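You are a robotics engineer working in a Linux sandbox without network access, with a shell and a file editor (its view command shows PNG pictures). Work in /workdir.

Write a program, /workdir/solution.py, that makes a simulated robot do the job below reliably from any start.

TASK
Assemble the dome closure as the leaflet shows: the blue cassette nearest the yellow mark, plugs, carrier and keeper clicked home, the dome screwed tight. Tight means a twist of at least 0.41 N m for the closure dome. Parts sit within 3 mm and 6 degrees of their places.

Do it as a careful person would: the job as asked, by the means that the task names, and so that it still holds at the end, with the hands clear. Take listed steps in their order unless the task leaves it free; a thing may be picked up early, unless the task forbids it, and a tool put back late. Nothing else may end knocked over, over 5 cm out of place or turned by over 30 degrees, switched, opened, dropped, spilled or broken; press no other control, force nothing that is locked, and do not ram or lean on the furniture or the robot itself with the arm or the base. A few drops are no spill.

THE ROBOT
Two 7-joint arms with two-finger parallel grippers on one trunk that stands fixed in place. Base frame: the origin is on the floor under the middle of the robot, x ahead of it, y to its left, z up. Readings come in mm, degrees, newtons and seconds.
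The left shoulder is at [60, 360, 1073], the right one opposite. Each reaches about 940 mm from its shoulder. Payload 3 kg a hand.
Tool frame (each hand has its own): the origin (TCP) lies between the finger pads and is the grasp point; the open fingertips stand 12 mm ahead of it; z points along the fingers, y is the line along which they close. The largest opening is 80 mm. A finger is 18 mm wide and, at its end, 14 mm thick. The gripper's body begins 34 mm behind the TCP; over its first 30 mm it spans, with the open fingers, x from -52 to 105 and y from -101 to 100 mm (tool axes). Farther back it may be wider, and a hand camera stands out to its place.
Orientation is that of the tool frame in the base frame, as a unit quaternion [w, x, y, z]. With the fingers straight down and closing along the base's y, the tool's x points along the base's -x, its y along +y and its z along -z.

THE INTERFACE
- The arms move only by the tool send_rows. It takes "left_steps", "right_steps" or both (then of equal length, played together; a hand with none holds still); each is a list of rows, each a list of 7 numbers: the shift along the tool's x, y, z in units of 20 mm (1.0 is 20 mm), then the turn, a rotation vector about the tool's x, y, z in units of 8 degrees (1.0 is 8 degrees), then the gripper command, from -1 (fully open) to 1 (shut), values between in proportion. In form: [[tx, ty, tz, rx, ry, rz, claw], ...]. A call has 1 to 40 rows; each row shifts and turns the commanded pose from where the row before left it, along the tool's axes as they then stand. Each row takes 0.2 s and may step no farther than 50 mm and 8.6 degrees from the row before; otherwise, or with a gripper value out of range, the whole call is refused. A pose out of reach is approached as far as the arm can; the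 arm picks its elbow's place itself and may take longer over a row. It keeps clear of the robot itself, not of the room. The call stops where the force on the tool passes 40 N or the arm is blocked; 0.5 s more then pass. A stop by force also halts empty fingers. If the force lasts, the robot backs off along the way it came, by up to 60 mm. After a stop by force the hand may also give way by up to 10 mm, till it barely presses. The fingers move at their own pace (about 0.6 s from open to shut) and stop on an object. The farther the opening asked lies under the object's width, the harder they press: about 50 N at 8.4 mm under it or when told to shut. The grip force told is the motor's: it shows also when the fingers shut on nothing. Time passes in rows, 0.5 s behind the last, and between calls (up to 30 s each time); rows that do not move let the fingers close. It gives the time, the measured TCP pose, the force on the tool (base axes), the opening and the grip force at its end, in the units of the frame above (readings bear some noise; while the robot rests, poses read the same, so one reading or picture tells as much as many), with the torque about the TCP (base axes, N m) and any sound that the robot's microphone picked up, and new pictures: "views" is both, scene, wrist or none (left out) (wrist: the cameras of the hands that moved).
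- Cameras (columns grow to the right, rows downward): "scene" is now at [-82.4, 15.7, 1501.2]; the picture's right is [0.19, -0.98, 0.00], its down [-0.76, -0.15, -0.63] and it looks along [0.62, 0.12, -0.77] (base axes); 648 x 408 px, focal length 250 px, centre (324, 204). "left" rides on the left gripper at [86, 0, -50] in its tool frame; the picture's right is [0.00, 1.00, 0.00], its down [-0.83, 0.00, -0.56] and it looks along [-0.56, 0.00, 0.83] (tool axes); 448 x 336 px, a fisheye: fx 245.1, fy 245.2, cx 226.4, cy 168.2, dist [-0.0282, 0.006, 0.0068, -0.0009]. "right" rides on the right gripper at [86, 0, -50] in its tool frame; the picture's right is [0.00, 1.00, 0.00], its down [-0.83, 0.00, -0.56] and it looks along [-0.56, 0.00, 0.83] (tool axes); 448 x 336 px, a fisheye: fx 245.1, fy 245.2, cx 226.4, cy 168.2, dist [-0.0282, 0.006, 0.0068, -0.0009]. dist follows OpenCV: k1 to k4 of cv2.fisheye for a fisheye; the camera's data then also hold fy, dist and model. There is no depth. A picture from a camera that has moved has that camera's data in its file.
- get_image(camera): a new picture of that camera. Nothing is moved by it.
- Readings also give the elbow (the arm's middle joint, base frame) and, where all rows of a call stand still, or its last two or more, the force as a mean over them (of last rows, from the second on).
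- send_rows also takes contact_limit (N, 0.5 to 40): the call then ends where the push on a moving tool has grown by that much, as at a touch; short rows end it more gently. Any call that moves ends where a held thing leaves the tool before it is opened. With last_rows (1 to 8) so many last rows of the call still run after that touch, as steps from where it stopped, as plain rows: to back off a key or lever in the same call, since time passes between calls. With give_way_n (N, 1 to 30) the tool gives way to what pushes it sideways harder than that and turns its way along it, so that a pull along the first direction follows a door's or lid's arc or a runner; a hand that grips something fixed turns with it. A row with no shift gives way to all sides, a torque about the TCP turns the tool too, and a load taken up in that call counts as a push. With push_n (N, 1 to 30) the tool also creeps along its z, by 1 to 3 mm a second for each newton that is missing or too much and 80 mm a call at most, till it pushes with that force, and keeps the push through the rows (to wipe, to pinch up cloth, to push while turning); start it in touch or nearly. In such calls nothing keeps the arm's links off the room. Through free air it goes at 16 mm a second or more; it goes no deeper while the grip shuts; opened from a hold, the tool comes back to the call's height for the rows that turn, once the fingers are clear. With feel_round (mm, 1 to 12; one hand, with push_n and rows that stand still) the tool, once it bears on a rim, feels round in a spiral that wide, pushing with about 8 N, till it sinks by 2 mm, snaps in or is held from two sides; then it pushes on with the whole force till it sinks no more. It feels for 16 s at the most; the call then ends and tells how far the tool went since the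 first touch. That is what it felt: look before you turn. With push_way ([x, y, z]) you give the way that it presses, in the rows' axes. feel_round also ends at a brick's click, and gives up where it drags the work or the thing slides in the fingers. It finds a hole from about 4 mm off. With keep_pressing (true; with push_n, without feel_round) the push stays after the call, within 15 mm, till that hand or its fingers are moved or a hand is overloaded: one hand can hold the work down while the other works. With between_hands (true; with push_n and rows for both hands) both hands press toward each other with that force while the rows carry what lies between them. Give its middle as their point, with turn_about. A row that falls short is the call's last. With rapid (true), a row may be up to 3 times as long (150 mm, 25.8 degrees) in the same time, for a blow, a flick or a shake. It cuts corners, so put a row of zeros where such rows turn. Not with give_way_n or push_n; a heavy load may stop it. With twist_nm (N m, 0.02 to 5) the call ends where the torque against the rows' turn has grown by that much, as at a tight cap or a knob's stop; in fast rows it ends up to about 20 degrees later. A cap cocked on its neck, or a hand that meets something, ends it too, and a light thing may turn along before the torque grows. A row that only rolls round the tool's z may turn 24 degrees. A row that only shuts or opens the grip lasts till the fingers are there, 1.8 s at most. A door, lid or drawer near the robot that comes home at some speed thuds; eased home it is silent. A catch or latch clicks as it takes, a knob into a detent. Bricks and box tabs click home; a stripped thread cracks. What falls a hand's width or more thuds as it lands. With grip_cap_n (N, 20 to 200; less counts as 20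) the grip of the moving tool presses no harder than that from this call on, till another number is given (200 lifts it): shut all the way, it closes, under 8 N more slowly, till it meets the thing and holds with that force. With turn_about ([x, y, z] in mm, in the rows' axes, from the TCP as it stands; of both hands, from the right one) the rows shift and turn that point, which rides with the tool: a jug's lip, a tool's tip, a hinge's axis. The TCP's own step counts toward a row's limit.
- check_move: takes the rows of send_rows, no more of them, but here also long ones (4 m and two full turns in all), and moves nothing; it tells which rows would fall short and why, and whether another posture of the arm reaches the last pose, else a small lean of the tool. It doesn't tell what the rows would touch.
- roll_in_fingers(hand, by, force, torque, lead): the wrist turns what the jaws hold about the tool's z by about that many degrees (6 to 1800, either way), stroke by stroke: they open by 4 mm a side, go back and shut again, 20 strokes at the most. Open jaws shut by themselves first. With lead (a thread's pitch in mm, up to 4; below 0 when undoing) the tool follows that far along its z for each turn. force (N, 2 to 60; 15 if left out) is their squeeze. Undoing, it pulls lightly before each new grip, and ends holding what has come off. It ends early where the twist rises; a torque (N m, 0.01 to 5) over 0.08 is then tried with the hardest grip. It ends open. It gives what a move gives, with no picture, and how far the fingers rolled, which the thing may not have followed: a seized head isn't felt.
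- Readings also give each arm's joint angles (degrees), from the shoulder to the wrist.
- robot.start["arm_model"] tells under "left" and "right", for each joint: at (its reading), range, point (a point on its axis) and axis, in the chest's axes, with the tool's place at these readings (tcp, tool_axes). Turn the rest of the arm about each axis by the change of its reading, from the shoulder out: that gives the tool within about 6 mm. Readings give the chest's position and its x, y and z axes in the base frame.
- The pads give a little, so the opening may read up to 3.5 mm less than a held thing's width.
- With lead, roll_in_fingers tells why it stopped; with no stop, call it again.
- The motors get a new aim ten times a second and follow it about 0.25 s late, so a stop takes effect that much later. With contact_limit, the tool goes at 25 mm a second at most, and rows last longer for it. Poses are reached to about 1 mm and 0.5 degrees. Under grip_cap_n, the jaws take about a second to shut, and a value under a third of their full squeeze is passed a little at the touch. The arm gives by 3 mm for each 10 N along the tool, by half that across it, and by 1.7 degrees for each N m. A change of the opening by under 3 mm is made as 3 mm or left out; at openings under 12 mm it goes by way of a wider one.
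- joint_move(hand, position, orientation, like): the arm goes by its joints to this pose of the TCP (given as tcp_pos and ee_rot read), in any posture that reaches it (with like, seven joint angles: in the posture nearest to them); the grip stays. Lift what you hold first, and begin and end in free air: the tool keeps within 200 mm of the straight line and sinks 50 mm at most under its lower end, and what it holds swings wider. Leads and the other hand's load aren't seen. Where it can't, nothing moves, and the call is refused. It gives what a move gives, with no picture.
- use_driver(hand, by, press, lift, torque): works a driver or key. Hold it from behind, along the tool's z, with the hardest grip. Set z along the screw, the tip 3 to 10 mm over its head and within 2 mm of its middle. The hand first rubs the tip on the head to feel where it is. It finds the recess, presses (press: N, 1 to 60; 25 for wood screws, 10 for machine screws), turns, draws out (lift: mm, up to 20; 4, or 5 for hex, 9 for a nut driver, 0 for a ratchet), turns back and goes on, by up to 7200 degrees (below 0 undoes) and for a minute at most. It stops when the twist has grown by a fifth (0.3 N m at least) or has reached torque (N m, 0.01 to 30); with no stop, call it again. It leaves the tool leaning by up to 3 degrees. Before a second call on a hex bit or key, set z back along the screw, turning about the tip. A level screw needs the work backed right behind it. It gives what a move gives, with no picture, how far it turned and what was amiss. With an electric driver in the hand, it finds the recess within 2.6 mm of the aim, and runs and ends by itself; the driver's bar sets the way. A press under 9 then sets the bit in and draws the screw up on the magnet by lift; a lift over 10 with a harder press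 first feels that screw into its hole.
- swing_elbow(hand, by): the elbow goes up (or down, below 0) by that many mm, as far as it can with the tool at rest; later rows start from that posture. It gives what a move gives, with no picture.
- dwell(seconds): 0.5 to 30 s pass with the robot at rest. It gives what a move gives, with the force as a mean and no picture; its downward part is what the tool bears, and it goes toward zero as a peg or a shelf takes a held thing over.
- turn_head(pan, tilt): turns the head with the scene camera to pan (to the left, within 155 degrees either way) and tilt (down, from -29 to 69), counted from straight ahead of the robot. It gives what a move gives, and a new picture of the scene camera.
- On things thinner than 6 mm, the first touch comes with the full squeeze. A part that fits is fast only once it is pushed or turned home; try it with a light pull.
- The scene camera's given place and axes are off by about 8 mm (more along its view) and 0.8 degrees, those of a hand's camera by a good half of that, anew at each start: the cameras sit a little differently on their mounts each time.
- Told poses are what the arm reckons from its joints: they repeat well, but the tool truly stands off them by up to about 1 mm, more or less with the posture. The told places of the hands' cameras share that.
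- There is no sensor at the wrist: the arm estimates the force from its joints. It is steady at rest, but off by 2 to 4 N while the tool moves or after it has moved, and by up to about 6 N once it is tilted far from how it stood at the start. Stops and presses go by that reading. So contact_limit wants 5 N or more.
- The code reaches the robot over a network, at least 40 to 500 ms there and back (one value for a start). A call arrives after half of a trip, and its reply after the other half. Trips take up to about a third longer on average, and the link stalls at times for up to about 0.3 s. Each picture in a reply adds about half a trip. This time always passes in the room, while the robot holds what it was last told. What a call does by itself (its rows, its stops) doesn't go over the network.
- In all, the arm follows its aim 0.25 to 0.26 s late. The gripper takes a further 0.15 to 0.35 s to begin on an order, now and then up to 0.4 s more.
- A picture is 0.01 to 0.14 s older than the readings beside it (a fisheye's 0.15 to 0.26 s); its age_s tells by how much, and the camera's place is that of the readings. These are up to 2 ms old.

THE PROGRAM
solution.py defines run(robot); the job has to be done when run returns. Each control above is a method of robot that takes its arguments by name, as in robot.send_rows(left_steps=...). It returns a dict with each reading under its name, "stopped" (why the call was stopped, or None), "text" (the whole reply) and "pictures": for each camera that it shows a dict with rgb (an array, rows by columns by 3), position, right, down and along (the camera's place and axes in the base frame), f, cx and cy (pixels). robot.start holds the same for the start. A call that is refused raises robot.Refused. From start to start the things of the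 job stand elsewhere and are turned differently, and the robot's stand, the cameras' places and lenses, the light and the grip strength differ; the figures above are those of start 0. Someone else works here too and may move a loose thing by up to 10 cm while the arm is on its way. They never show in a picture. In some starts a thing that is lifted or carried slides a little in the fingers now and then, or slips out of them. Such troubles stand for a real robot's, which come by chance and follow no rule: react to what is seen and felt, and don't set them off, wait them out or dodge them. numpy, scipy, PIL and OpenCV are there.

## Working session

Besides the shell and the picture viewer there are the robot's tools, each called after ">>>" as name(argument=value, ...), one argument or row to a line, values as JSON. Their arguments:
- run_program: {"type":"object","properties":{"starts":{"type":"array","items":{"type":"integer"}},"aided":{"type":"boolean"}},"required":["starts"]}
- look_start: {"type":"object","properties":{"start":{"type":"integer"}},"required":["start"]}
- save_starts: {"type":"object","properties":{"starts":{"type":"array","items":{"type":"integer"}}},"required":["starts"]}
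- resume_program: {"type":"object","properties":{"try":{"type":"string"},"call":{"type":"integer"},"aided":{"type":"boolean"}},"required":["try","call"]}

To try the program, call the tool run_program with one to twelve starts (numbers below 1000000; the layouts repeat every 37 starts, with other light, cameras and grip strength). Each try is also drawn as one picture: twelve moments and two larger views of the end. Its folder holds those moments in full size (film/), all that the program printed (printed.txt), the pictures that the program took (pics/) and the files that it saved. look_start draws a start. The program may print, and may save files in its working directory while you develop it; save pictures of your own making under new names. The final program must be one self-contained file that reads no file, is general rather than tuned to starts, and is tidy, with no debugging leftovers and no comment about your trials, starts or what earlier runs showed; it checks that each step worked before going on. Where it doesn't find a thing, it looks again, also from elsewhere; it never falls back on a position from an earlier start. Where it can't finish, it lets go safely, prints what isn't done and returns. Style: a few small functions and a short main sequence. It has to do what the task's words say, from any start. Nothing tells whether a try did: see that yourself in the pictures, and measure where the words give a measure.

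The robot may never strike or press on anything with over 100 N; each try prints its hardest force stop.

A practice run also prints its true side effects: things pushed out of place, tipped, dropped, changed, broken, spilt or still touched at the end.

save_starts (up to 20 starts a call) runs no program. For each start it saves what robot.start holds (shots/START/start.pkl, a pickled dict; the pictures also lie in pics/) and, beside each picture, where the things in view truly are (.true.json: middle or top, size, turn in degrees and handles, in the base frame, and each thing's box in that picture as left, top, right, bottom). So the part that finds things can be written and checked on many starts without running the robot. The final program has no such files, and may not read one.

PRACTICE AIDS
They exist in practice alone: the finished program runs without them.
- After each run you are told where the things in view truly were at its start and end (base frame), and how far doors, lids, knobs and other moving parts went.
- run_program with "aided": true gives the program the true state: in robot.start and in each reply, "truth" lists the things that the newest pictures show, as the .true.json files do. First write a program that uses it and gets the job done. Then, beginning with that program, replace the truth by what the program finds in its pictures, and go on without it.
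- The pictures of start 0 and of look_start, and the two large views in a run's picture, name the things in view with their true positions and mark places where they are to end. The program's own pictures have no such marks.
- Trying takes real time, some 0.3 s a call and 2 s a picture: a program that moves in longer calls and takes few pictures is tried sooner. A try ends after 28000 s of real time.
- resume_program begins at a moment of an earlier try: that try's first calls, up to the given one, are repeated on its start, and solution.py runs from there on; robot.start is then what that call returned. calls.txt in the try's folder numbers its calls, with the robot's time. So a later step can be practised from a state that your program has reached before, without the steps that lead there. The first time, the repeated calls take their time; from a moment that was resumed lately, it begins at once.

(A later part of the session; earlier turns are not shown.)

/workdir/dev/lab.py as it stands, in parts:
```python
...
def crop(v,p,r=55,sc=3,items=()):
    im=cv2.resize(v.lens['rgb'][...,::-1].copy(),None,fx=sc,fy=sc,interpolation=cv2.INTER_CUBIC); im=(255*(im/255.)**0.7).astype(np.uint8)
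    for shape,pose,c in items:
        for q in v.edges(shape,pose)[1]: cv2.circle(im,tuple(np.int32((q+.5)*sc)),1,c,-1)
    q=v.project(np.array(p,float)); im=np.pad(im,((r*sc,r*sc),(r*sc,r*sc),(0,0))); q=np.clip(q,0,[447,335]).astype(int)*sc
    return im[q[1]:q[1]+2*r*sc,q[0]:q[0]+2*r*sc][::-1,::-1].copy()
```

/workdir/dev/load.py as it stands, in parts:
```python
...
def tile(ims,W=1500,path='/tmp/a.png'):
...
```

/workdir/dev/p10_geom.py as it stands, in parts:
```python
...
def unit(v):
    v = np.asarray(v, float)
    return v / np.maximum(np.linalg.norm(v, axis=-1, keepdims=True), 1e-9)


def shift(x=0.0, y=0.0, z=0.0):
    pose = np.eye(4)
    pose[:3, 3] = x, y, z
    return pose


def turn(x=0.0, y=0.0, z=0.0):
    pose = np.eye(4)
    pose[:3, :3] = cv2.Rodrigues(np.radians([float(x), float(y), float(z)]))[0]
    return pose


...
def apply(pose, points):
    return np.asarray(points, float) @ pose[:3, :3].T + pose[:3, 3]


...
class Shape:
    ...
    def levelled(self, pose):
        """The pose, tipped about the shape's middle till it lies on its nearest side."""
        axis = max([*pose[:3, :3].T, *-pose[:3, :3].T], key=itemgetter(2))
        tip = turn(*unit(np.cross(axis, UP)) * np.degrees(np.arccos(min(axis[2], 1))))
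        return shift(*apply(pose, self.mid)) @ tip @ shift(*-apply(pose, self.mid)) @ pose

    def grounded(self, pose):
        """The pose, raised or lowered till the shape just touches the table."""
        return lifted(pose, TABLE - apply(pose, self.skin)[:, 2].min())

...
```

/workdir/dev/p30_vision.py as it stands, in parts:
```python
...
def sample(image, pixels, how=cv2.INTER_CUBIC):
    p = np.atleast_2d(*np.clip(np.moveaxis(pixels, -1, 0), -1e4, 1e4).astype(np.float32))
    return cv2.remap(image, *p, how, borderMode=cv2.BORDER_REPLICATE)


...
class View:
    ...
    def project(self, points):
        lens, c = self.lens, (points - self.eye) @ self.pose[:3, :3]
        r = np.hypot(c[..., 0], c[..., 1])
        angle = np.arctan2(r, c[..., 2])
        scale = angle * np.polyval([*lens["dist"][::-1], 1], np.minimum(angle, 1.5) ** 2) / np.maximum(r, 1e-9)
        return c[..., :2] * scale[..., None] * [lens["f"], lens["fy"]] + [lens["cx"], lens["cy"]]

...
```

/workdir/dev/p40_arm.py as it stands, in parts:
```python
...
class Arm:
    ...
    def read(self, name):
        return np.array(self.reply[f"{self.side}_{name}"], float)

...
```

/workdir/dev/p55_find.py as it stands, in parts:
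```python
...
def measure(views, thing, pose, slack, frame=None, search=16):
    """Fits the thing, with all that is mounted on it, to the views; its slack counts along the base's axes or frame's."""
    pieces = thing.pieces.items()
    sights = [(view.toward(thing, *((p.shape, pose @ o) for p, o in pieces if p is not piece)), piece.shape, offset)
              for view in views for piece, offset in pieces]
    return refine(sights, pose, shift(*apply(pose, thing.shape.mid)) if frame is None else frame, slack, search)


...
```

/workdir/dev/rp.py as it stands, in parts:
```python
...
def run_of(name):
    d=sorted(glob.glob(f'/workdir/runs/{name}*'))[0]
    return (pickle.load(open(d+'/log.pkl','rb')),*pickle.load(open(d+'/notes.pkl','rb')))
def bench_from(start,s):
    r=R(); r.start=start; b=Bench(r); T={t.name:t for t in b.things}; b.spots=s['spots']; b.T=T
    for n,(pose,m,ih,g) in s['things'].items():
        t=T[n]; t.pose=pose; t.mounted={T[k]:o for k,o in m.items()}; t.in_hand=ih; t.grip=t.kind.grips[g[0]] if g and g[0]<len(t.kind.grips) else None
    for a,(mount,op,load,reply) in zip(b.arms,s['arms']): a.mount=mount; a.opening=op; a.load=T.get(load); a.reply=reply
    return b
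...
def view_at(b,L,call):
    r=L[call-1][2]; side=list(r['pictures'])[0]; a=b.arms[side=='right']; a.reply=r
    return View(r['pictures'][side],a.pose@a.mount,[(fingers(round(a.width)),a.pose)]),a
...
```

```bash
cd /workdir/dev; cat rp.py; cat p57_fallen.py | sed -n '/^def steadiness/,$p'; cat x_log.py; grep -H "keeper fallen" ../runs/0[4-5]*/out.txt | cut -c9-140
```

```text
# offline replay helpers: L,start,N=run_of(name); b=bench_at(start,N,call); v=view_at(b,L,call)
exec(open('/workdir/dev/load.py').read()); exec(open('/workdir/dev/x_truth.py').read())
import sys
def say(*a): pass
class R: Refused=Exception
def run_of(name):
    d=sorted(glob.glob(f'/workdir/runs/{name}*'))[0]
    return (pickle.load(open(d+'/log.pkl','rb')),*pickle.load(open(d+'/notes.pkl','rb')))
def bench_from(start,s):
    r=R(); r.start=start; b=Bench(r); T={t.name:t for t in b.things}; b.spots=s['spots']; b.T=T
    for n,(pose,m,ih,g) in s['things'].items():
        t=T[n]; t.pose=pose; t.mounted={T[k]:o for k,o in m.items()}; t.in_hand=ih; t.grip=t.kind.grips[g[0]] if g and g[0]<len(t.kind.grips) else None
    for a,(mount,op,load,reply) in zip(b.arms,s['arms']): a.mount=mount; a.opening=op; a.load=T.get(load); a.reply=reply
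    return b
def bench_at(start,N,call): return bench_from(start,[s for _,s in N if s['n']>=call][0] if N[-1][1]['n']>=call else N[-1][1])
def view_at(b,L,call):
    r=L[call-1][2]; side=list(r['pictures'])[0]; a=b.arms[side=='right']; a.reply=r
    return View(r['pictures'][side],a.pose@a.mount,[(fingers(round(a.width)),a.pose)]),a
def overlay(v,items,sc=4,pad=25):
    im=cv2.resize(v.lens['rgb'][...,::-1].copy(),None,fx=sc,fy=sc,interpolation=cv2.INTER_CUBIC); im=(255*(im/255.)**0.7).astype(np.uint8); P=[]
    for shape,pose,c in items:
        px=v.edges(shape,pose)[1]; P+=list(px)
        for p in px: cv2.circle(im,tuple(np.int32((p+.5)*sc)),1,c,-1)
    if not P: return im[::-sc,::-sc]
    lo=np.maximum(np.min(P,0)-pad,0).astype(int)*sc; hi=(np.max(P,0)+pad).astype(int)*sc
    return im[lo[1]:hi[1],lo[0]:hi[0]][::-1,::-1]
def gi(th,g): return [i for i,h in enumerate(th.kind.grips) if h is g][0]
def steadiness(thing, pose):
    """A bonus for a pose that is level, and one for lying flat on the table or against another thing."""
    level = np.abs(pose[2, :3]).max() > 0.9997
    flat = level and apart(thing.shape.grounded(pose), pose) < 1
    return 0.05 * level + 0.18 * (flat or any(thing.shape.gap(pose, t.shape, t.pose, 4) < 4 for t in thing.others))


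def find_fallen(views, thing, point):
    """Looks for the thing near the point in views from several sides; returns whether it is found."""
    masked, last, fits = [view.only_for(thing) for view in views], thing.pose, []
    for pose in tumbled(masked, thing, point):
        pose = pose @ shift(z=8) @ turn(x=180) if thing.shape is RING and pose[2, 2] < 0 else pose
        level = thing.shape.levelled(pose)
        for start, rise, tilt in ((pose, 4, 7), (level, 4, 0.3), (thing.shape.grounded(level), 0.2, 0.3)):
            rough = measure(views, thing, start, [3, 3, rise, tilt, tilt, 7])
            fits.append(measure(views, thing, rough.pose, [2, 2, rise, tilt, tilt, 6], search=8))
    if find(views, thing):
        fits.append(measure(views, thing, thing.pose, FLAT, search=0))
    covers = cover(masked, thing, np.array([fit.pose for fit in fits]))
    merits = [fit.quality + 0.2 * np.log(fit.count + 1) + steadiness(thing, fit.pose) for fit in fits]
    best = np.argmax(merits + 0.5 * covers / np.abs(covers).max(initial=0.01))
    note(thing.name, f'fallen c{covers[best]:.2f} {best}/{len(fits)}', fits[best], None)
    found = fits[best].quality > 0.35 and covers[best] > 0.05
    thing.pose = fits[best].pose if found else last
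    return found

import pickle
LOG=[]; NOTES=[]; BENCH=[]
class Spy:
    def __init__(s,r): s.r=r; s.start=r.start; s.Refused=r.Refused; s.n=0
    def __getattr__(s,name):
        f=getattr(s.r,name)
        def g(**k):
            r=f(**k); s.n+=1; LOG.append((name,k,r)); return r
        return g
def save_log():
    pickle.dump(LOG,open('log.pkl','wb'))
    pickle.dump((dict(BENCH[0].arms[0].robot.start),NOTES),open('notes.pkl','wb'))
def say(arm,tag=''):
    r=arm.reply
    extra=[l for l in r['text'].split('\n') if not l.startswith(('t:','left_','right_','chest','head pan','truth','left joints allow','right joints allow','stops so far')) and l.strip()]
    print(f"[{arm.robot.n}] {tag} {arm.read('tcp_pos')} F{np.array(r.get(arm.side+'_mean force',arm.read('contact_force'))).round(0)} w{arm.width}",' | '.join(e.split('): ')[-1][:30] if e.startswith('stopped in') else e[:200] for e in extra))
def true_of(name):
    key={'base':'closure base','stand':'slotted stand','carrier':'carrier','keeper':'keeper'}.get(name,'plug' if 'plug' in name else name.split()[0])
    return [t for t in (LOG[-1][2].get('truth') or []) if key in t['name']]
def tell(*a): pass
_init=Bench.__init__
def _new(self,r): _init(self,r); BENCH.append(self)
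Bench.__init__=_new
def snapshot():
    b=BENCH[0]
    return dict(n=len(LOG),spots=b.spots,things={t.name:(t.pose,{p.name:o for p,o in t.mounted.items()},t.in_hand,[i for i,g in enumerate(t.kind.grips) if g is t.grip]) for t in b.things},
        arms=[(a.mount,a.opening,a.load and a.load.name,{k:v for k,v in a.reply.items() if k not in('pictures','truth','arm_model')}) for a in b.arms])
def note(*a):
    a=list(a); rec=None
    for i,f in enumerate(a):
        if isinstance(f,Fit):
            old=a[i+1]; fr=a[i+2] if len(a)>i+2 else None
            d=show(f.pose) if old is None else np.r_[(f.pose-old)[:3,3],turn_between(old,f.pose)].round(1) if fr is None else show(inv(fr)@f.pose@inv(old)@fr)
            th=[t for t in BENCH[0].things if t.name==a[0]][0]; mid=apply(f.pose,th.shape.mid)
            tr=sorted(true_of(a[0]),key=lambda t:np.linalg.norm(mid-t['centre']))
            err=f"E{(mid-tr[0]['centre']).round(0)}" if tr and a[0]!='leaflet' else ''
            rec=(a[0],a[1],tuple(f),old,tr[:1]); a=a[:i]+[f'q{f.quality:.2f} n{f.count}',d,err]; break
    NOTES.append((rec or str(a[0]),snapshot()))
    print(f' {len(LOG)}',*a,flush=True)
042_start135/out.txt: 777 keeper fallen c0.47 1/33 q0.78 n533 [570.2   0.5 739.7  -0.    0.  179.7] E[ 0.  1. -0.]
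042_start155/out.txt: 973 keeper fallen c0.52 32/33 q0.63 n558 [668.6 173.2 739.8   0.    0.  142.6] E[ 2. -2. -0.]
043_start130/out.txt: 805 keeper fallen c0.28 3/33 q0.55 n840 [ 418.7 -285.2  755.8  116.7  137.1   -0. ] E[-0. -0.  2.]
043_start130/out.txt: 864 keeper fallen c0.24 0/33 q0.40 n841 [ 420.6 -285.9  758.4  124.8 -108.1  -27.8] E[-1. -1.  5.]
043_start130/out.txt: 938 keeper fallen c0.30 3/33 q0.59 n811 [ 479.7 -273.7  755.4  -61.5 -169.1    0. ] E[1. 0. 2.]
043_start130/out.txt: 1088 keeper fallen c0.46 2/33 q0.49 n840 [ 565.  -203.8  760.    64.3  153.6   36.8] 
043_start130/out.txt: 1269 keeper fallen c0.49 4/33 q0.51 n815 [ 548.2 -223.6  758.8   -1.  -173.8  -45.5] E[-1. -0.  6.]
043_start130/out.txt: 1460 keeper fallen c0.33 1/33 q0.56 n802 [ 551.1 -218.8  757.2  180.    -0.4   -0. ] E[ 1. -1.  3.]
043_start130/out.txt: 1696 keeper fallen c0.27 5/33 q0.70 n657 [ 545.6 -224.2  755.8  -84.9   35.4  -35.4] E[ 0. -0. -0.]
043_start130/out.txt: 1824 keeper fallen c0.28 32/33 q0.65 n588 [ 550.1 -218.5  755.4   -0.6 -127.   127. ] E[ 1. -0. -1.]
043_start131/out.txt: 1784 keeper fallen c0.48 23/33 q0.76 n460 [436.  -77.2 738.4   0.   -0.  -26.8] E[-0.  1. -2.]
046_start130/out.txt: 28 keeper fallen c0.12 48/49 q0.56 n82 [ 752.1 -408.1  740.2    0.     0.    99.2] E[ 227. -132.    0.]
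047_start167/out.txt: 647 keeper fallen c0.35 48/49 q0.55 n559 [ 304.  -366.   740.     0.    -0.    79.3] E[ 0.  0. -0.]
047_start170/out.txt: 556 keeper fallen c0.50 7/49 q0.63 n558 [309.2  58.7 739.2   0.   -0.   48.7] E[ 0.  1. -1.]
047_start176/out.txt: 452 keeper fallen c0.54 48/49 q0.68 n520 [453.6  73.9 740.2   0.    0.    2. ] E[-0. -0.  0.]
047_start183/out.txt: 462 keeper fallen c0.62 26/49 q0.72 n559 [346.5 163.5 740.   -0.   -0.   20.2] E[-1.  0. -0.]
052_start1014/out.txt: 1430 keeper fallen c0.35 16/49 q0.53 n840 [ 760.  -122.4  753.9 -100.4  149.4    0. ] E[-1.  1.  0.]
052_start1014/out.txt: 1479 keeper fallen c0.13 32/49 q0.69 n652 [504.8   0.9 755.4  69.4  69.2  69.1] E[-0.  1. -1.]
052_start1014/out.txt: 1602 keeper fallen c0.14 29/49 q0.65 n840 [529.    0.1 753.7 127.3 127.3  -0. ] E[ 0. -1. -0.]
052_start1014/out.txt: 1654 keeper fallen c0.07 46/49 q0.73 n721 [519.9   0.6 756.1 -69.5 -69.   69. ] E[ 0. -0.  0.]
```

```bash
cd /workdir/dev; export OMP_NUM_THREADS=1 OPENBLAS_NUM_THREADS=1; cat > k1.py <<'E'
exec(open('/workdir/dev/lab.py').read())
K=[]
FLIP=shift(z=13.7)@turn(x=180)
for run,ns in (('042_start135',[777]),('042_start155',[973]),('043_start130',[805,864,938,1269,1460,1696,1824]),('043_start131',[1784]),('047_start167',[647]),('047_start170',[556]),('047_start176',[452]),('047_start183',[462]),('052_start1014',[1430,1479,1602,1654])):
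    L,start,N=run_of(run); start={k:v for k,v in start.items() if k not in('pictures','truth')}
    for n in ns:
        rec,s=[(r,s) for r,s in N if s['n']==n and isinstance(r,tuple) and r[1].startswith('fallen')][-1]
        calls=[c for c in range(n,0,-1) if L[c-1][2].get('pictures')][:3][::-1]
        pose=rec[2][0]; tr=rec[4][0]
        if n in(1824,1479): pose=pose@FLIP
        K.append(dict(tag=f'{run[-4:]}:{n}',start=start,snap=s,replies=[L[c-1] for c in calls],pose=pose,tilt=tr['tilt'],truth=tr))
for i,x in enumerate(C):
    if x['name']=='keeper': print(i,x.keys(),[ (t['tilt'],t['centre']) for t in x['replies'][-1][2]['truth'] if 'keeper' in t['name']])
pickle.dump(K,open('/workdir/dev/kcases.pkl','wb'))
E
python k1.py | cut -c1-200
cat > k2.py <<'E'
exec(open('/workdir/dev/lab.py').read())
K=pickle.load(open('/workdir/dev/kcases.pkl','rb')); FLIP=shift(z=13.7)@turn(x=180)
def kcase(x):
    b=bench_from(x['start'],x['snap']); return b,b.keeper,[view_at(b,x['replies'],k+1)[0] for k in range(3)]
def note(*a): pass
if __name__=='__main__' and len(sys.argv)==1:
  ims=[]
  for x in K:
    b,t,vs=kcase(x); p=t.shape.grounded(t.shape.levelled(x['pose'])); out=[]
    for q in (p,p@FLIP):
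        f=measure(vs,t,measure(vs,t,q,[3,3,.2,.3,.3,7]).pose,[2,2,.2,.3,.3,6],search=8); out.append(f)
    print(x['tag'],x['tilt'],round(p[2,2]),*(f'q{f.quality:.2f} n{f.count} m{f.quality+.2*np.log(f.count+1):.2f}' for f in out))
    x['good']=out[0].pose; x['bad']=out[1].pose
    ims+=[crop(v,apply(p,t.shape.mid),r=38,sc=2) for v in vs]
  pickle.dump(K,open('/workdir/dev/kcases.pkl','wb')); tile(ims,1400)
E
python k2.py
```

```text
4 dict_keys(['name', 'held', 'truth', 'calls', 'snap', 'start', 'run', 'replies']) [(180, [395.0, 54.0, 747.0])]
11 dict_keys(['name', 'held', 'truth', 'calls', 'snap', 'start', 'run', 'replies']) [(0, [665.0, 2.0, 747.0])]
29 dict_keys(['name', 'held', 'truth', 'calls', 'snap', 'start', 'run', 'replies']) [(180, [531.0, 184.0, 753.0])]
43 dict_keys(['name', 'held', 'truth', 'calls', 'snap', 'start', 'run', 'replies']) [(0, [736.0, -126.0, 747.0])]
t135:777 0 1 q0.78 n533 m2.03 q0.54 n815 m1.88
t155:973 0 1 q0.65 n558 m1.91 q0.47 n840 m1.82
t130:805 180 -1 q0.50 n840 m1.84 q0.49 n558 m1.76
t130:864 180 -1 q0.57 n840 m1.92 q0.53 n558 m1.80
t130:938 180 -1 q0.58 n810 m1.92 q0.55 n528 m1.80
t130:1269 180 -1 q0.53 n816 m1.87 q0.42 n534 m1.67
t130:1460 180 -1 q0.55 n801 m1.89 q0.49 n520 m1.74
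t130:1696 90 0 q0.67 n658 m1.96 q0.63 n638 m1.92
t130:1824 90 0 q0.58 n606 m1.86 q0.65 n588 m1.93
t131:1784 0 1 q0.60 n456 m1.82 q0.46 n738 m1.78
t167:647 0 1 q0.55 n559 m1.81 q0.44 n841 m1.79
t170:556 0 1 q0.56 n558 m1.82 q0.40 n840 m1.74
t176:452 0 1 q0.67 n520 m1.93 q0.48 n802 m1.82
t183:462 0 1 q0.72 n559 m1.99 q0.50 n841 m1.84
1014:1430 180 -1 q0.51 n824 m1.86 q0.51 n542 m1.77
1014:1479 90 0 q0.70 n746 m2.03 q0.69 n652 m1.98
1014:1602 180 -1 q0.64 n840 m1.99 q0.59 n558 m1.86
1014:1654 90 0 q0.62 n721 m1.93 q0.64 n627 m1.93
```

View /tmp/a.png

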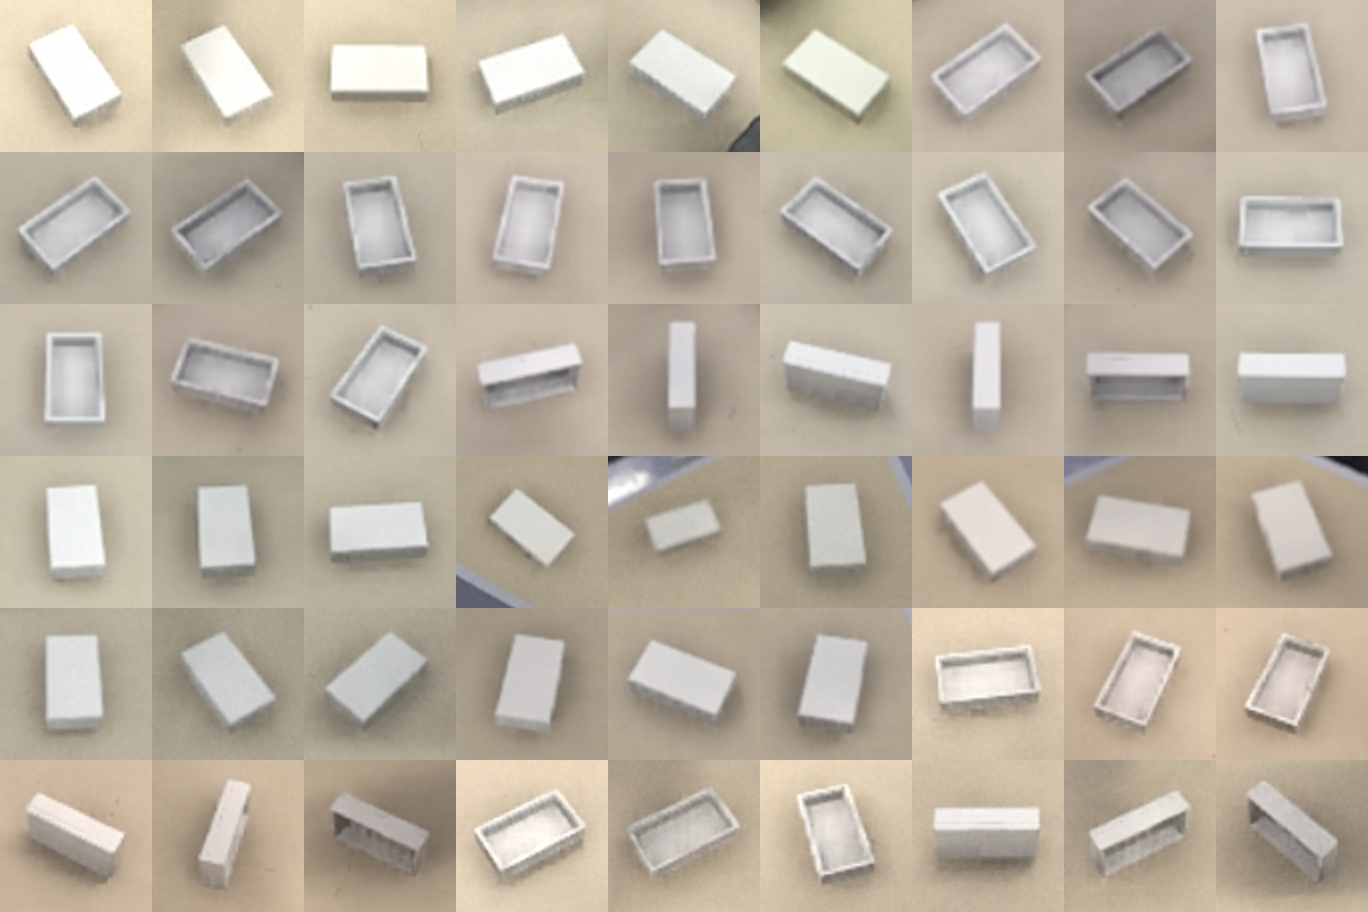

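```bash
cd /workdir/dev; export OMP_NUM_THREADS=1 OPENBLAS_NUM_THREADS=1; cat > k3.py <<'E'
import sys; sys.argv.append('x')
exec(open('/workdir/dev/k2.py').read())
def mot(v,pose,X,Y):
    # face z=0 of pose
    n=-pose[:3,2]; face=apply(pose,[list(product(np.linspace(-X,X,15),np.linspace(-Y,Y,7),[0]))]); c=n@unit(v.eye-pose[:3,3])
    if c<0.15: return '      --    '
    g=sample(v.rgb,v.project(face)).mean(-1)
    return f'c{c:.2f} s{np.log(g).std():.3f}'
for x in K:
    b,t,vs=kcase(x)
    print(x['tag'].ljust(10),'open:',*(mot(v,x['good'],22,9) for v in vs),'| closed:',*(mot(v,x['good']@FLIP,22,9) for v in vs))
E
python k3.py
```

```text
t135:777   open:       --           --           --     | closed: c0.86 s0.002 c0.85 s0.033 c0.85 s0.007
t155:973   open:       --           --           --     | closed: c0.84 s0.004 c0.84 s0.016 c0.85 s0.013
t130:805   open: c0.88 s0.124 c0.85 s0.233 c0.86 s0.158 | closed:       --           --           --    
t130:864   open: c0.87 s0.172 c0.85 s0.235 c0.85 s0.195 | closed:       --           --           --    
t130:938   open: c0.87 s0.111 c0.85 s0.193 c0.86 s0.211 | closed:       --           --           --    
t130:1269  open: c0.87 s0.132 c0.85 s0.168 c0.86 s0.175 | closed:       --           --           --    
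t130:1460  open: c0.87 s0.158 c0.87 s0.174 c0.85 s0.189 | closed:       --           --           --    
t130:1696  open: c0.48 s0.200       --           --     | closed:       --           --     c0.48 s0.083
t130:1824  open:       --     c0.50 s0.119       --     | closed:       --           --     c0.50 s0.043
t131:1784  open:       --           --           --     | closed: c0.85 s0.009 c0.85 s0.010 c0.85 s0.010
t167:647   open:       --           --           --     | closed: c0.98 s0.006 c0.87 s0.016 c0.84 s0.013
t170:556   open:       --           --           --     | closed: c0.85 s0.007 c0.85 s0.022 c0.85 s0.027
t176:452   open:       --           --           --     | closed: c0.85 s0.008 c0.84 s0.022 c0.85 s0.016
t183:462   open:       --           --           --     | closed: c0.85 s0.007 c0.85 s0.009 c0.86 s0.019
1014:1430  open: c0.85 s0.191 c0.86 s0.167 c0.84 s0.201 | closed:       --           --           --    
1014:1479  open:       --           --     c0.45 s0.186 | closed: c0.42 s0.051       --           --    
1014:1602  open: c0.84 s0.218 c0.86 s0.172 c0.84 s0.205 | closed:       --           --           --    
1014:1654  open:       --     c0.44 s0.198 c0.36 s0.179 | closed: c0.51 s0.067       --           --    
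```

```bash
cd /workdir/dev; grep -H -A12 -E "PLAN .*cassette \w+ \[[56]\].*direct" ../runs/0[3-5]*/out.txt | cut -c9-150; sed -n '/^Grip = /,/^TAN/p' p50_plan.py; sed -n '/^def cheapest_move/,$p' p50_plan.py
```

```text
043_start130/out.txt: 530 PLAN green cassette left [5] 3.5 direct
043_start130/out.txt- 547 green cassette tracked q0.80 n173 [-0.6 -0.5 -0.   0.  -0.   0.5] E[ 0. -1. -1.]
043_start130/out.txt- 550 green cassette tracked q0.65 n172 [ 0.4 -0.7  0.2  0.  -0.   0.4] E[ 1. -1. -1.]
043_start130/out.txt- 553 green cassette held q0.66 n137 [ 0.  -0.1  0.   0.  -0.1 -0.1] E[ 0. -1. -0.]
043_start130/out.txt- 553 green cassette   loose q0.72 n116 [ 0.7 -0.1  0.1  0.1 -0.8 -0. ] E[ 0. -1. -0.]
043_start130/out.txt- 553 CURVED left [ 545.9 -168.1  857.4  128.2  125.7    1.4] [ 552.7 -269.4  943.6  108.7  143.5   -0. ]
043_start130/out.txt- 555 REFUSED left [ 560.9 -223.5  952.5  118.3  135.4    0.7] [ 552.7 -269.4 1033.6  108.7  143.5   -0. ]
043_start130/out.txt- 559 green cassette held q0.70 n137 [ 0.   0.1  0.   0.1 -0.  -0.4] E[-0. -1. -1.]
043_start130/out.txt- 559 green cassette   loose q0.65 n110 [ 0.2  0.   0.   0.2 -0.2 -0.1] E[-0. -1. -1.]
043_start130/out.txt- 559 base tracked q0.56 n938 [-1.1  0.5 -0.  -0.   0.   0.4] E[ 0.  0. -0.]
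043_start130/out.txt- 561 green cassette held q0.66 n137 [ 0.   0.1 -0.   0.1  0.1 -0.3] E[-0. -1. -0.]
043_start130/out.txt- 561 green cassette   loose q0.68 n135 [ 0.3  0.1 -0.2 -0.   2.7 -0.2] E[-1.  0. -0.]
043_start130/out.txt- 561 base tracked q0.55 n896 [-0.1 -0.2 -0.  -0.   0.  -0.1] E[ 0.  0. -0.]

052_start1019/out.txt: 1063 PLAN blue cassette right [6] 2.5 direct
052_start1019/out.txt- 1079 blue cassette tracked q0.55 n135 [ 0.9  0.1 -0.5  0.  -0.  -0. ] E[ 0. -0. -0.]
052_start1019/out.txt- 1082 blue cassette tracked q0.60 n135 [-0.9  0.2 -0.2  0.  -0.  -0. ] E[-1. -0. -0.]
052_start1019/out.txt- 1085 blue cassette held q0.65 n119 [-0.  -0.2  0.  -0.2 -0.2  0.1] E[-1. -0.  0.]
052_start1019/out.txt- 1085 blue cassette   loose q0.77 n119 [-1.3 -0.1  0.6 -0.1  0.4  0.1] E[ 0. -1. -0.]
052_start1019/out.txt- 1095 blue cassette held q0.64 n119 [-0.  -0.1 -0.1  0.1 -0.4  0.1] E[-0. -1. -1.]
052_start1019/out.txt- 1095 blue cassette   loose q0.80 n119 [-1.3 -0.1  0.3  0.1  0.   0.1] E[-0. -0.  0.]
052_start1019/out.txt- 1095 base tracked q0.81 n32 [-0.3  0.3 -0.1 -0.  -0.  -0.3] E[-1. -0. -0.]
052_start1019/out.txt- 1097 blue cassette held q0.63 n119 [-0.  -0.1 -0.1  0.1 -0.5  0.1] E[-0. -0. -1.]
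052_start1019/out.txt- 1097 blue cassette   loose q0.71 n119 [-1.2 -0.1  0.3  0.1  0.   0.1] E[-0. -0. -0.]
052_start1019/out.txt- 1097 base tracked q0.61 n51 [ 0.   0.  -0.2  0.  -0.  -0.2] E[-1. -0. -0.]
052_start1019/out.txt-[1099] in (0, 0) [569.4 -20.3 864.8] F[ 2.  5. -1.] w47.7 the force on the tool changed 
052_start1019/out.txt- 1099    off [ 0.   0.3  0.9  0.  -0.2  0.3]
Grip = namedtuple("Grip", "pose width opening cost")
Kind = namedtuple("Kind", "shape rests falls likes grips entry drop catch press tips",
                  defaults=([], [np.eye(4)], [], 0, 0, 0, None, []))
Way = namedtuple("Way", "cost arm grip tool angles")
Move = namedtuple("Move", "cost pick goal")


def grips(frame, width, opening, pitches, cost=0.0):
    """Grips that close along the frame's y, pitched about it; below 0 the camera is on the lower side."""
    return [Grip(frame @ turn(y=pitch) @ DOWN, width, opening, cost + abs(pitch) / 500) for pitch in pitches]


UPRIGHT, ACROSS, ENDWISE, HALF_TURN = np.eye(4), turn(z=90), turn(x=-90), turn(z=180)
ROUND, TWO_WAY = [turn(z=angle) for angle in range(0, 360, 15)], [UPRIGHT, HALF_TURN]
EITHER_END = TWO_WAY + [shift(z=79.8) @ turn(x=180) @ like for like in TWO_WAY]
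KINDS = {
    "leaflet": Kind(LEAFLET, [turn(x=-29.5)]),
    "stand": Kind(STAND, [UPRIGHT], [], TWO_WAY),
    "base": Kind(BASE, [UPRIGHT], [], TWO_WAY,
                 grips(shift(85, 0, 20), 22, 42, [50, 55]) + grips(shift(-85, 0, 20), 22, 42, [-10, -19, -32])),
    "ring": Kind(RING, [UPRIGHT], [], ROUND,
                 grips(shift(0, 46, 13.7), 6, 26, [0]) + grips(shift(0, 46, 16), 6, 26, [25], 0.5), entry=28, drop=28),
    "plug": Kind(PLUG, [shift(z=7.9) @ turn(y=90)], [UPRIGHT, shift(z=21.1) @ turn(y=180)], ROUND,
                 grips(shift(z=22), 15.8, 32, [-45, 0]) +
                 grips(shift(z=14.5), 15.8, 32, [-65, -90, 90, 115, 135, -132], 0.2) +
                 grips(shift(z=10.5) @ ENDWISE, 21.3, 38, [0], 0.3) +
                 grips(shift(z=10.5) @ ENDWISE @ HALF_TURN, 21.3, 38, [0], 0.3),
                 entry=7, drop=3, catch=4, press=Grip(shift(z=33.7) @ DOWN, 1, 0, 0), tips=[turn(y=112)]),
    "carrier": Kind(CARRIER, [shift(z=15) @ turn(x=90), UPRIGHT], [shift(z=29) @ turn(y=90)], TWO_WAY,
                    grips(shift(z=57) @ ACROSS, 58, 76, [-45, 0]) +
                    grips(shift(z=30) @ ACROSS, 58, 76, [-65, -90, 90, 115, 135]) +
                    grips(shift(0, 6, 4.8) @ ENDWISE, 9.5, 26, [0, 30], 0.3) +
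                    grips(shift(0, 6, 4.8) @ ENDWISE @ HALF_TURN, 9.5, 26, [0, 30], 0.3),
                    entry=8, catch=8.5, press=Grip(shift(z=79.8) @ ACROSS @ DOWN, 38, 38, 0)),
    "cassette": Kind(CASSETTE, [UPRIGHT, shift(z=3) @ turn(x=90)], [shift(z=8), shift(z=24.5) @ turn(y=90)], EITHER_END,
                     grips(shift(0, -6, 74) @ ACROSS, 49, 64, [0]) + grips(shift(0, 6, 74) @ ACROSS, 49, 64, [0]) +
                     grips(shift(0, 12, 80) @ ACROSS, 49, 64, [-45], 0.5) + grips(shift(0, 11, 40) @ ACROSS, 49, 64, [-90]) +
                     grips(shift(-22, 0, 40), 6, 26, [-90], 1.0) + grips(shift(z=74), 6, 26, [0], 2.5) +
                     grips(shift(0, 11, 70) @ ACROSS, 49, 60, [-90], 0.6),
                     entry=58, catch=12, tips=[turn(x=20) @ turn(y=90)]),
    "keeper": Kind(KEEPER, [UPRIGHT, shift(z=15.4) @ turn(x=90)], [], TWO_WAY,
                   grips(shift(z=13.7), 31, 48, [0, 20, 40]) + grips(shift(z=13.7) @ ACROSS, 56, 74, [0, 20, 40], 0.1) +
                   grips(shift(z=7) @ ACROSS, 56, 74, [-45, -90, -127], 1.0),
                   entry=12, catch=4.5, press=Grip(shift(z=25.9) @ ACROSS @ DOWN, 16, 16, 0), tips=[turn(x=97)]),
    "dome": Kind(DOME, [UPRIGHT, shift(z=47) @ turn(y=90)], [], ROUND,
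                 grips(shift(z=143.7), 46, 62, [0]) + grips(shift(z=146.5), 46, 62, [-25, -45, -65]) +
                 grips(shift(-8, 0, 141), 46, 62, [-90], 0.3) + grips(shift(0, 45.3, 1), 3.5, 24, [120, 135, 150], 1.5),
                 entry=100, catch=9),
}
TAN, BLACK, GREY, WHITE = (0, 0, 0), (-0.27, -0.08, 0.2), (-0.05, -0.09, 0.18), (0.08, -0.07, 0.15)
def cheapest_move(picks, thing, pose, goal):
    best = None
    for pick in picks:
        cost = pick.cost + pick.grip.cost
        if best and best.cost < cost + 0.1:
            break
        place = placing(pick.arm, thing, pick.grip, inv(pick.tool) @ pose, goal)
        if place and (not best or cost + place.cost < best.cost):
            best = Move(cost + place.cost, pick, goal)
    return best


def stages(thing, spots):
    """Poses in which to put the thing down for a new grip: roomy and near ones first."""
    points = np.c_[spots, np.full(len(spots), TABLE + 12)]
    room = np.min([t.shape.distance(apply(inv(t.pose), points)) for t in thing.others], axis=0)
    merit, places = np.minimum(room - thing.shape.half.max(), 60) - 0.2 * np.linalg.norm(spots - [520, 0], axis=1), []
    for _ in range(6):
        places.append(spots[merit.argmax()])
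        merit[np.linalg.norm(spots - places[-1], axis=1) < 70] = -np.inf
    for rests, (x, y) in product((thing.kind.rests, thing.kind.tips), places):
        for rest, yaw in product(rests, (0, 45, -45, 90, -90, 180)):
            centred = thing.shape.grounded(shift(*-apply(rest, thing.shape.mid)) @ rest)
            top = np.degrees(np.arctan2(rest[1, 2], rest[0, 2]))
            pose = shift(x, y) @ turn(z=180 - top + yaw) @ centred
            if all(thing.shape.gap(pose, t.shape, t.pose, 12) >= 12 for t in thing.others):
                yield pose


def plan(arms, thing, seat, stages):
    """The next move for the thing: to its seat, or else to one of the stages, where it can be taken better."""
    picks = pickups(arms, thing, thing.pose)
    best, makeshifts = cheapest_move(picks, thing, thing.pose, seat), []
    if not picks and thing.shape is not CASSETTE:  # jaws that come askew turn a part straight, unless it is thin
        picks = [way for way in pickups(arms, thing, thing.pose, skews=(-25, 25))
                 if fingers(way.grip.opening).gap(way.tool, thing.shape, thing.pose) > 0]
    for tried, stage in enumerate(stages if picks else []):
        if best and best.cost < 3 + tried / 3:
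            break
        first, rest = cheapest_move(picks, thing, thing.pose, stage), thing.shape.levelled(stage)
        second = first and cheapest_move(pickups(arms, thing, rest), thing, rest, seat)
        makeshifts += [first._replace(cost=first.cost + tried / 10)] if first else []
        if second and (not best or first.cost + second.cost + 0.5 < best.cost):
            best = first._replace(cost=first.cost + second.cost + 0.5)
    return best or min(makeshifts, key=lambda move: move.cost, default=None)
```

```bash
cd /workdir/dev; ls; wc -l p*.py; cat build.sh final.py ed.py
```

```text
build.sh
c1.py
c2.py
c3.py
cl.py
e1.py
e2.py
e3.py
e4.py
ed.py
f1.py
f2.py
f3.py
f4.py
f5.py
f6.py
fake.py
final.py
h1.py
h2.py
h3.py
h4.py
k1.py
k2.py
k3.py
kcases.pkl
kin0.py
lab.py
labcases.pkl
lg.py
lib0.py
load.py
m1.pkl
m1.py
m2.py
m3.pkl
m3.py
m4.py
m5.py
meas.py
mkr2.py
mkres.py
mksv.py
o.sh
p00_head.py
p10_geom.py
p20_parts.py
p30_vision.py
p40_arm.py
p50_plan.py
p55_find.py
p57_fallen.py
p60_bench.py
p70_steps.py
p80_screw.py
pv.py
q1.py
q2.py
rp.py
sh2.py
sheet.py
surveys.pkl
sv.py
sv2.py
t1.py
t10.py
t11.py
t12.py
t13.py
t2.py
t3.py
t4.py
t5.py
t6.py
t7.py
t8.py
t9.py
tans.pkl
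u1.py
u2.py
u3.py
u4.py
u5.py
u6.py
u7.py
u8.py
u9.py
v1.py
v2.py
v3.py
v4.py
v5.py
v6.py
vis0.py
w1.py
w10.py
w11.py
w12.py
w13.py
w2.py
w3.py
w4.py
w5.py
w6.py
w7.py
w8.py
w9.py
x1.py
x2.py
x3.py
x4.py
x5.py
x6.py
x_chaos.py
x_flip.py
x_lab.py
x_lib.py
x_log.py
x_r2.py
x_r3.py
x_r4.py
x_res.py
x_truth.py
y1.py
y2.py
y3.py
y4.py
y5.py
y6.py
y7.py
y8.py
y9.py
y_t.py
z1.py
z10.py
z11.py
z12.py
z13.py
z14.py
z15.py
z16.py
z2.py
z3.py
z4.py
z5.py
z6.py
z7.py
z8.py
z9.py
   14 p00_head.py
  181 p10_geom.py
   47 p20_parts.py
  177 p30_vision.py
  248 p40_arm.py
  200 p50_plan.py
  113 p55_find.py
   71 p57_fallen.py
  142 p60_bench.py
  374 p70_steps.py
  135 p80_screw.py
   10 pv.py
 1712 total
#!/bin/bash
# build.sh [extra files]  -> solution.py
cd /workdir/dev; cat p[0-9]*.py "$@" > ../solution.py; python -m py_compile ../solution.py && rm -rf ../__pycache__
# writes the self-contained /workdir/solution.py without the dev calls, and checks it
import ast,glob,re,builtins
src=''.join(open(f).read() for f in sorted(glob.glob('/workdir/dev/p[0-9]*.py')))
out=''.join(l for l in src.splitlines(True) if not re.match(r"\s*(for arm in bench\.arms: )?(note|say|tell)\(",l))
out=re.sub(r'\n{4,}','\n\n\n',out).rstrip()+'\n'
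tree=ast.parse(out); names=[n for n in ast.walk(tree) if isinstance(n,ast.Name)]
loads={n.id for n in names if isinstance(n.ctx,ast.Load)}; attrs={n.attr for n in ast.walk(tree) if isinstance(n,ast.Attribute) and isinstance(n.ctx,ast.Load)}
defs={n.id for n in names if not isinstance(n.ctx,ast.Load)}|{n.name for n in ast.walk(tree) if isinstance(n,(ast.FunctionDef,ast.ClassDef))}
defs|={a.asname or a.name for n in ast.walk(tree) if isinstance(n,(ast.Import,ast.ImportFrom)) for a in n.names}
args={n.arg for n in ast.walk(tree) if isinstance(n,ast.arg)}|{n.name for n in ast.walk(tree) if isinstance(n,ast.ExceptHandler) and n.name}
print('undefined',loads-defs-args-set(dir(builtins))); print('unused',defs-loads-attrs)
for f in (n for n in ast.walk(tree) if isinstance(n,ast.FunctionDef)):
    ns=[n for n in ast.walk(f) if isinstance(n,ast.Name)]; used={n.id for n in ns if isinstance(n.ctx,ast.Load)}
    un=({n.id for n in ns if isinstance(n.ctx,ast.Store)}|{a.arg for a in f.args.args})-used-{'_','self'}
    if un: print('unused in',f.name,un)
    if f.end_lineno-f.lineno>24: print('long',f.name,f.end_lineno-f.lineno+1)
print(len(out.splitlines()),'lines, longest',max(map(len,out.splitlines())), sum(len(l)>125 for l in out.splitlines()),'over 125')
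open('/workdir/solution.py','w').write(out)
def sub(f,a,b,n=1):
    s=open(f).read(); assert s.count(a)>=1,(f,a); open(f,'w').write(s.replace(a,b) if n==0 else s.replace(a,b,n))
def between(f,a,b,new):
    s=open(f).read(); i=s.index(a); j=s.index(b,i) if b else len(s); open(f,'w').write(s[:i]+new+s[j:])
```

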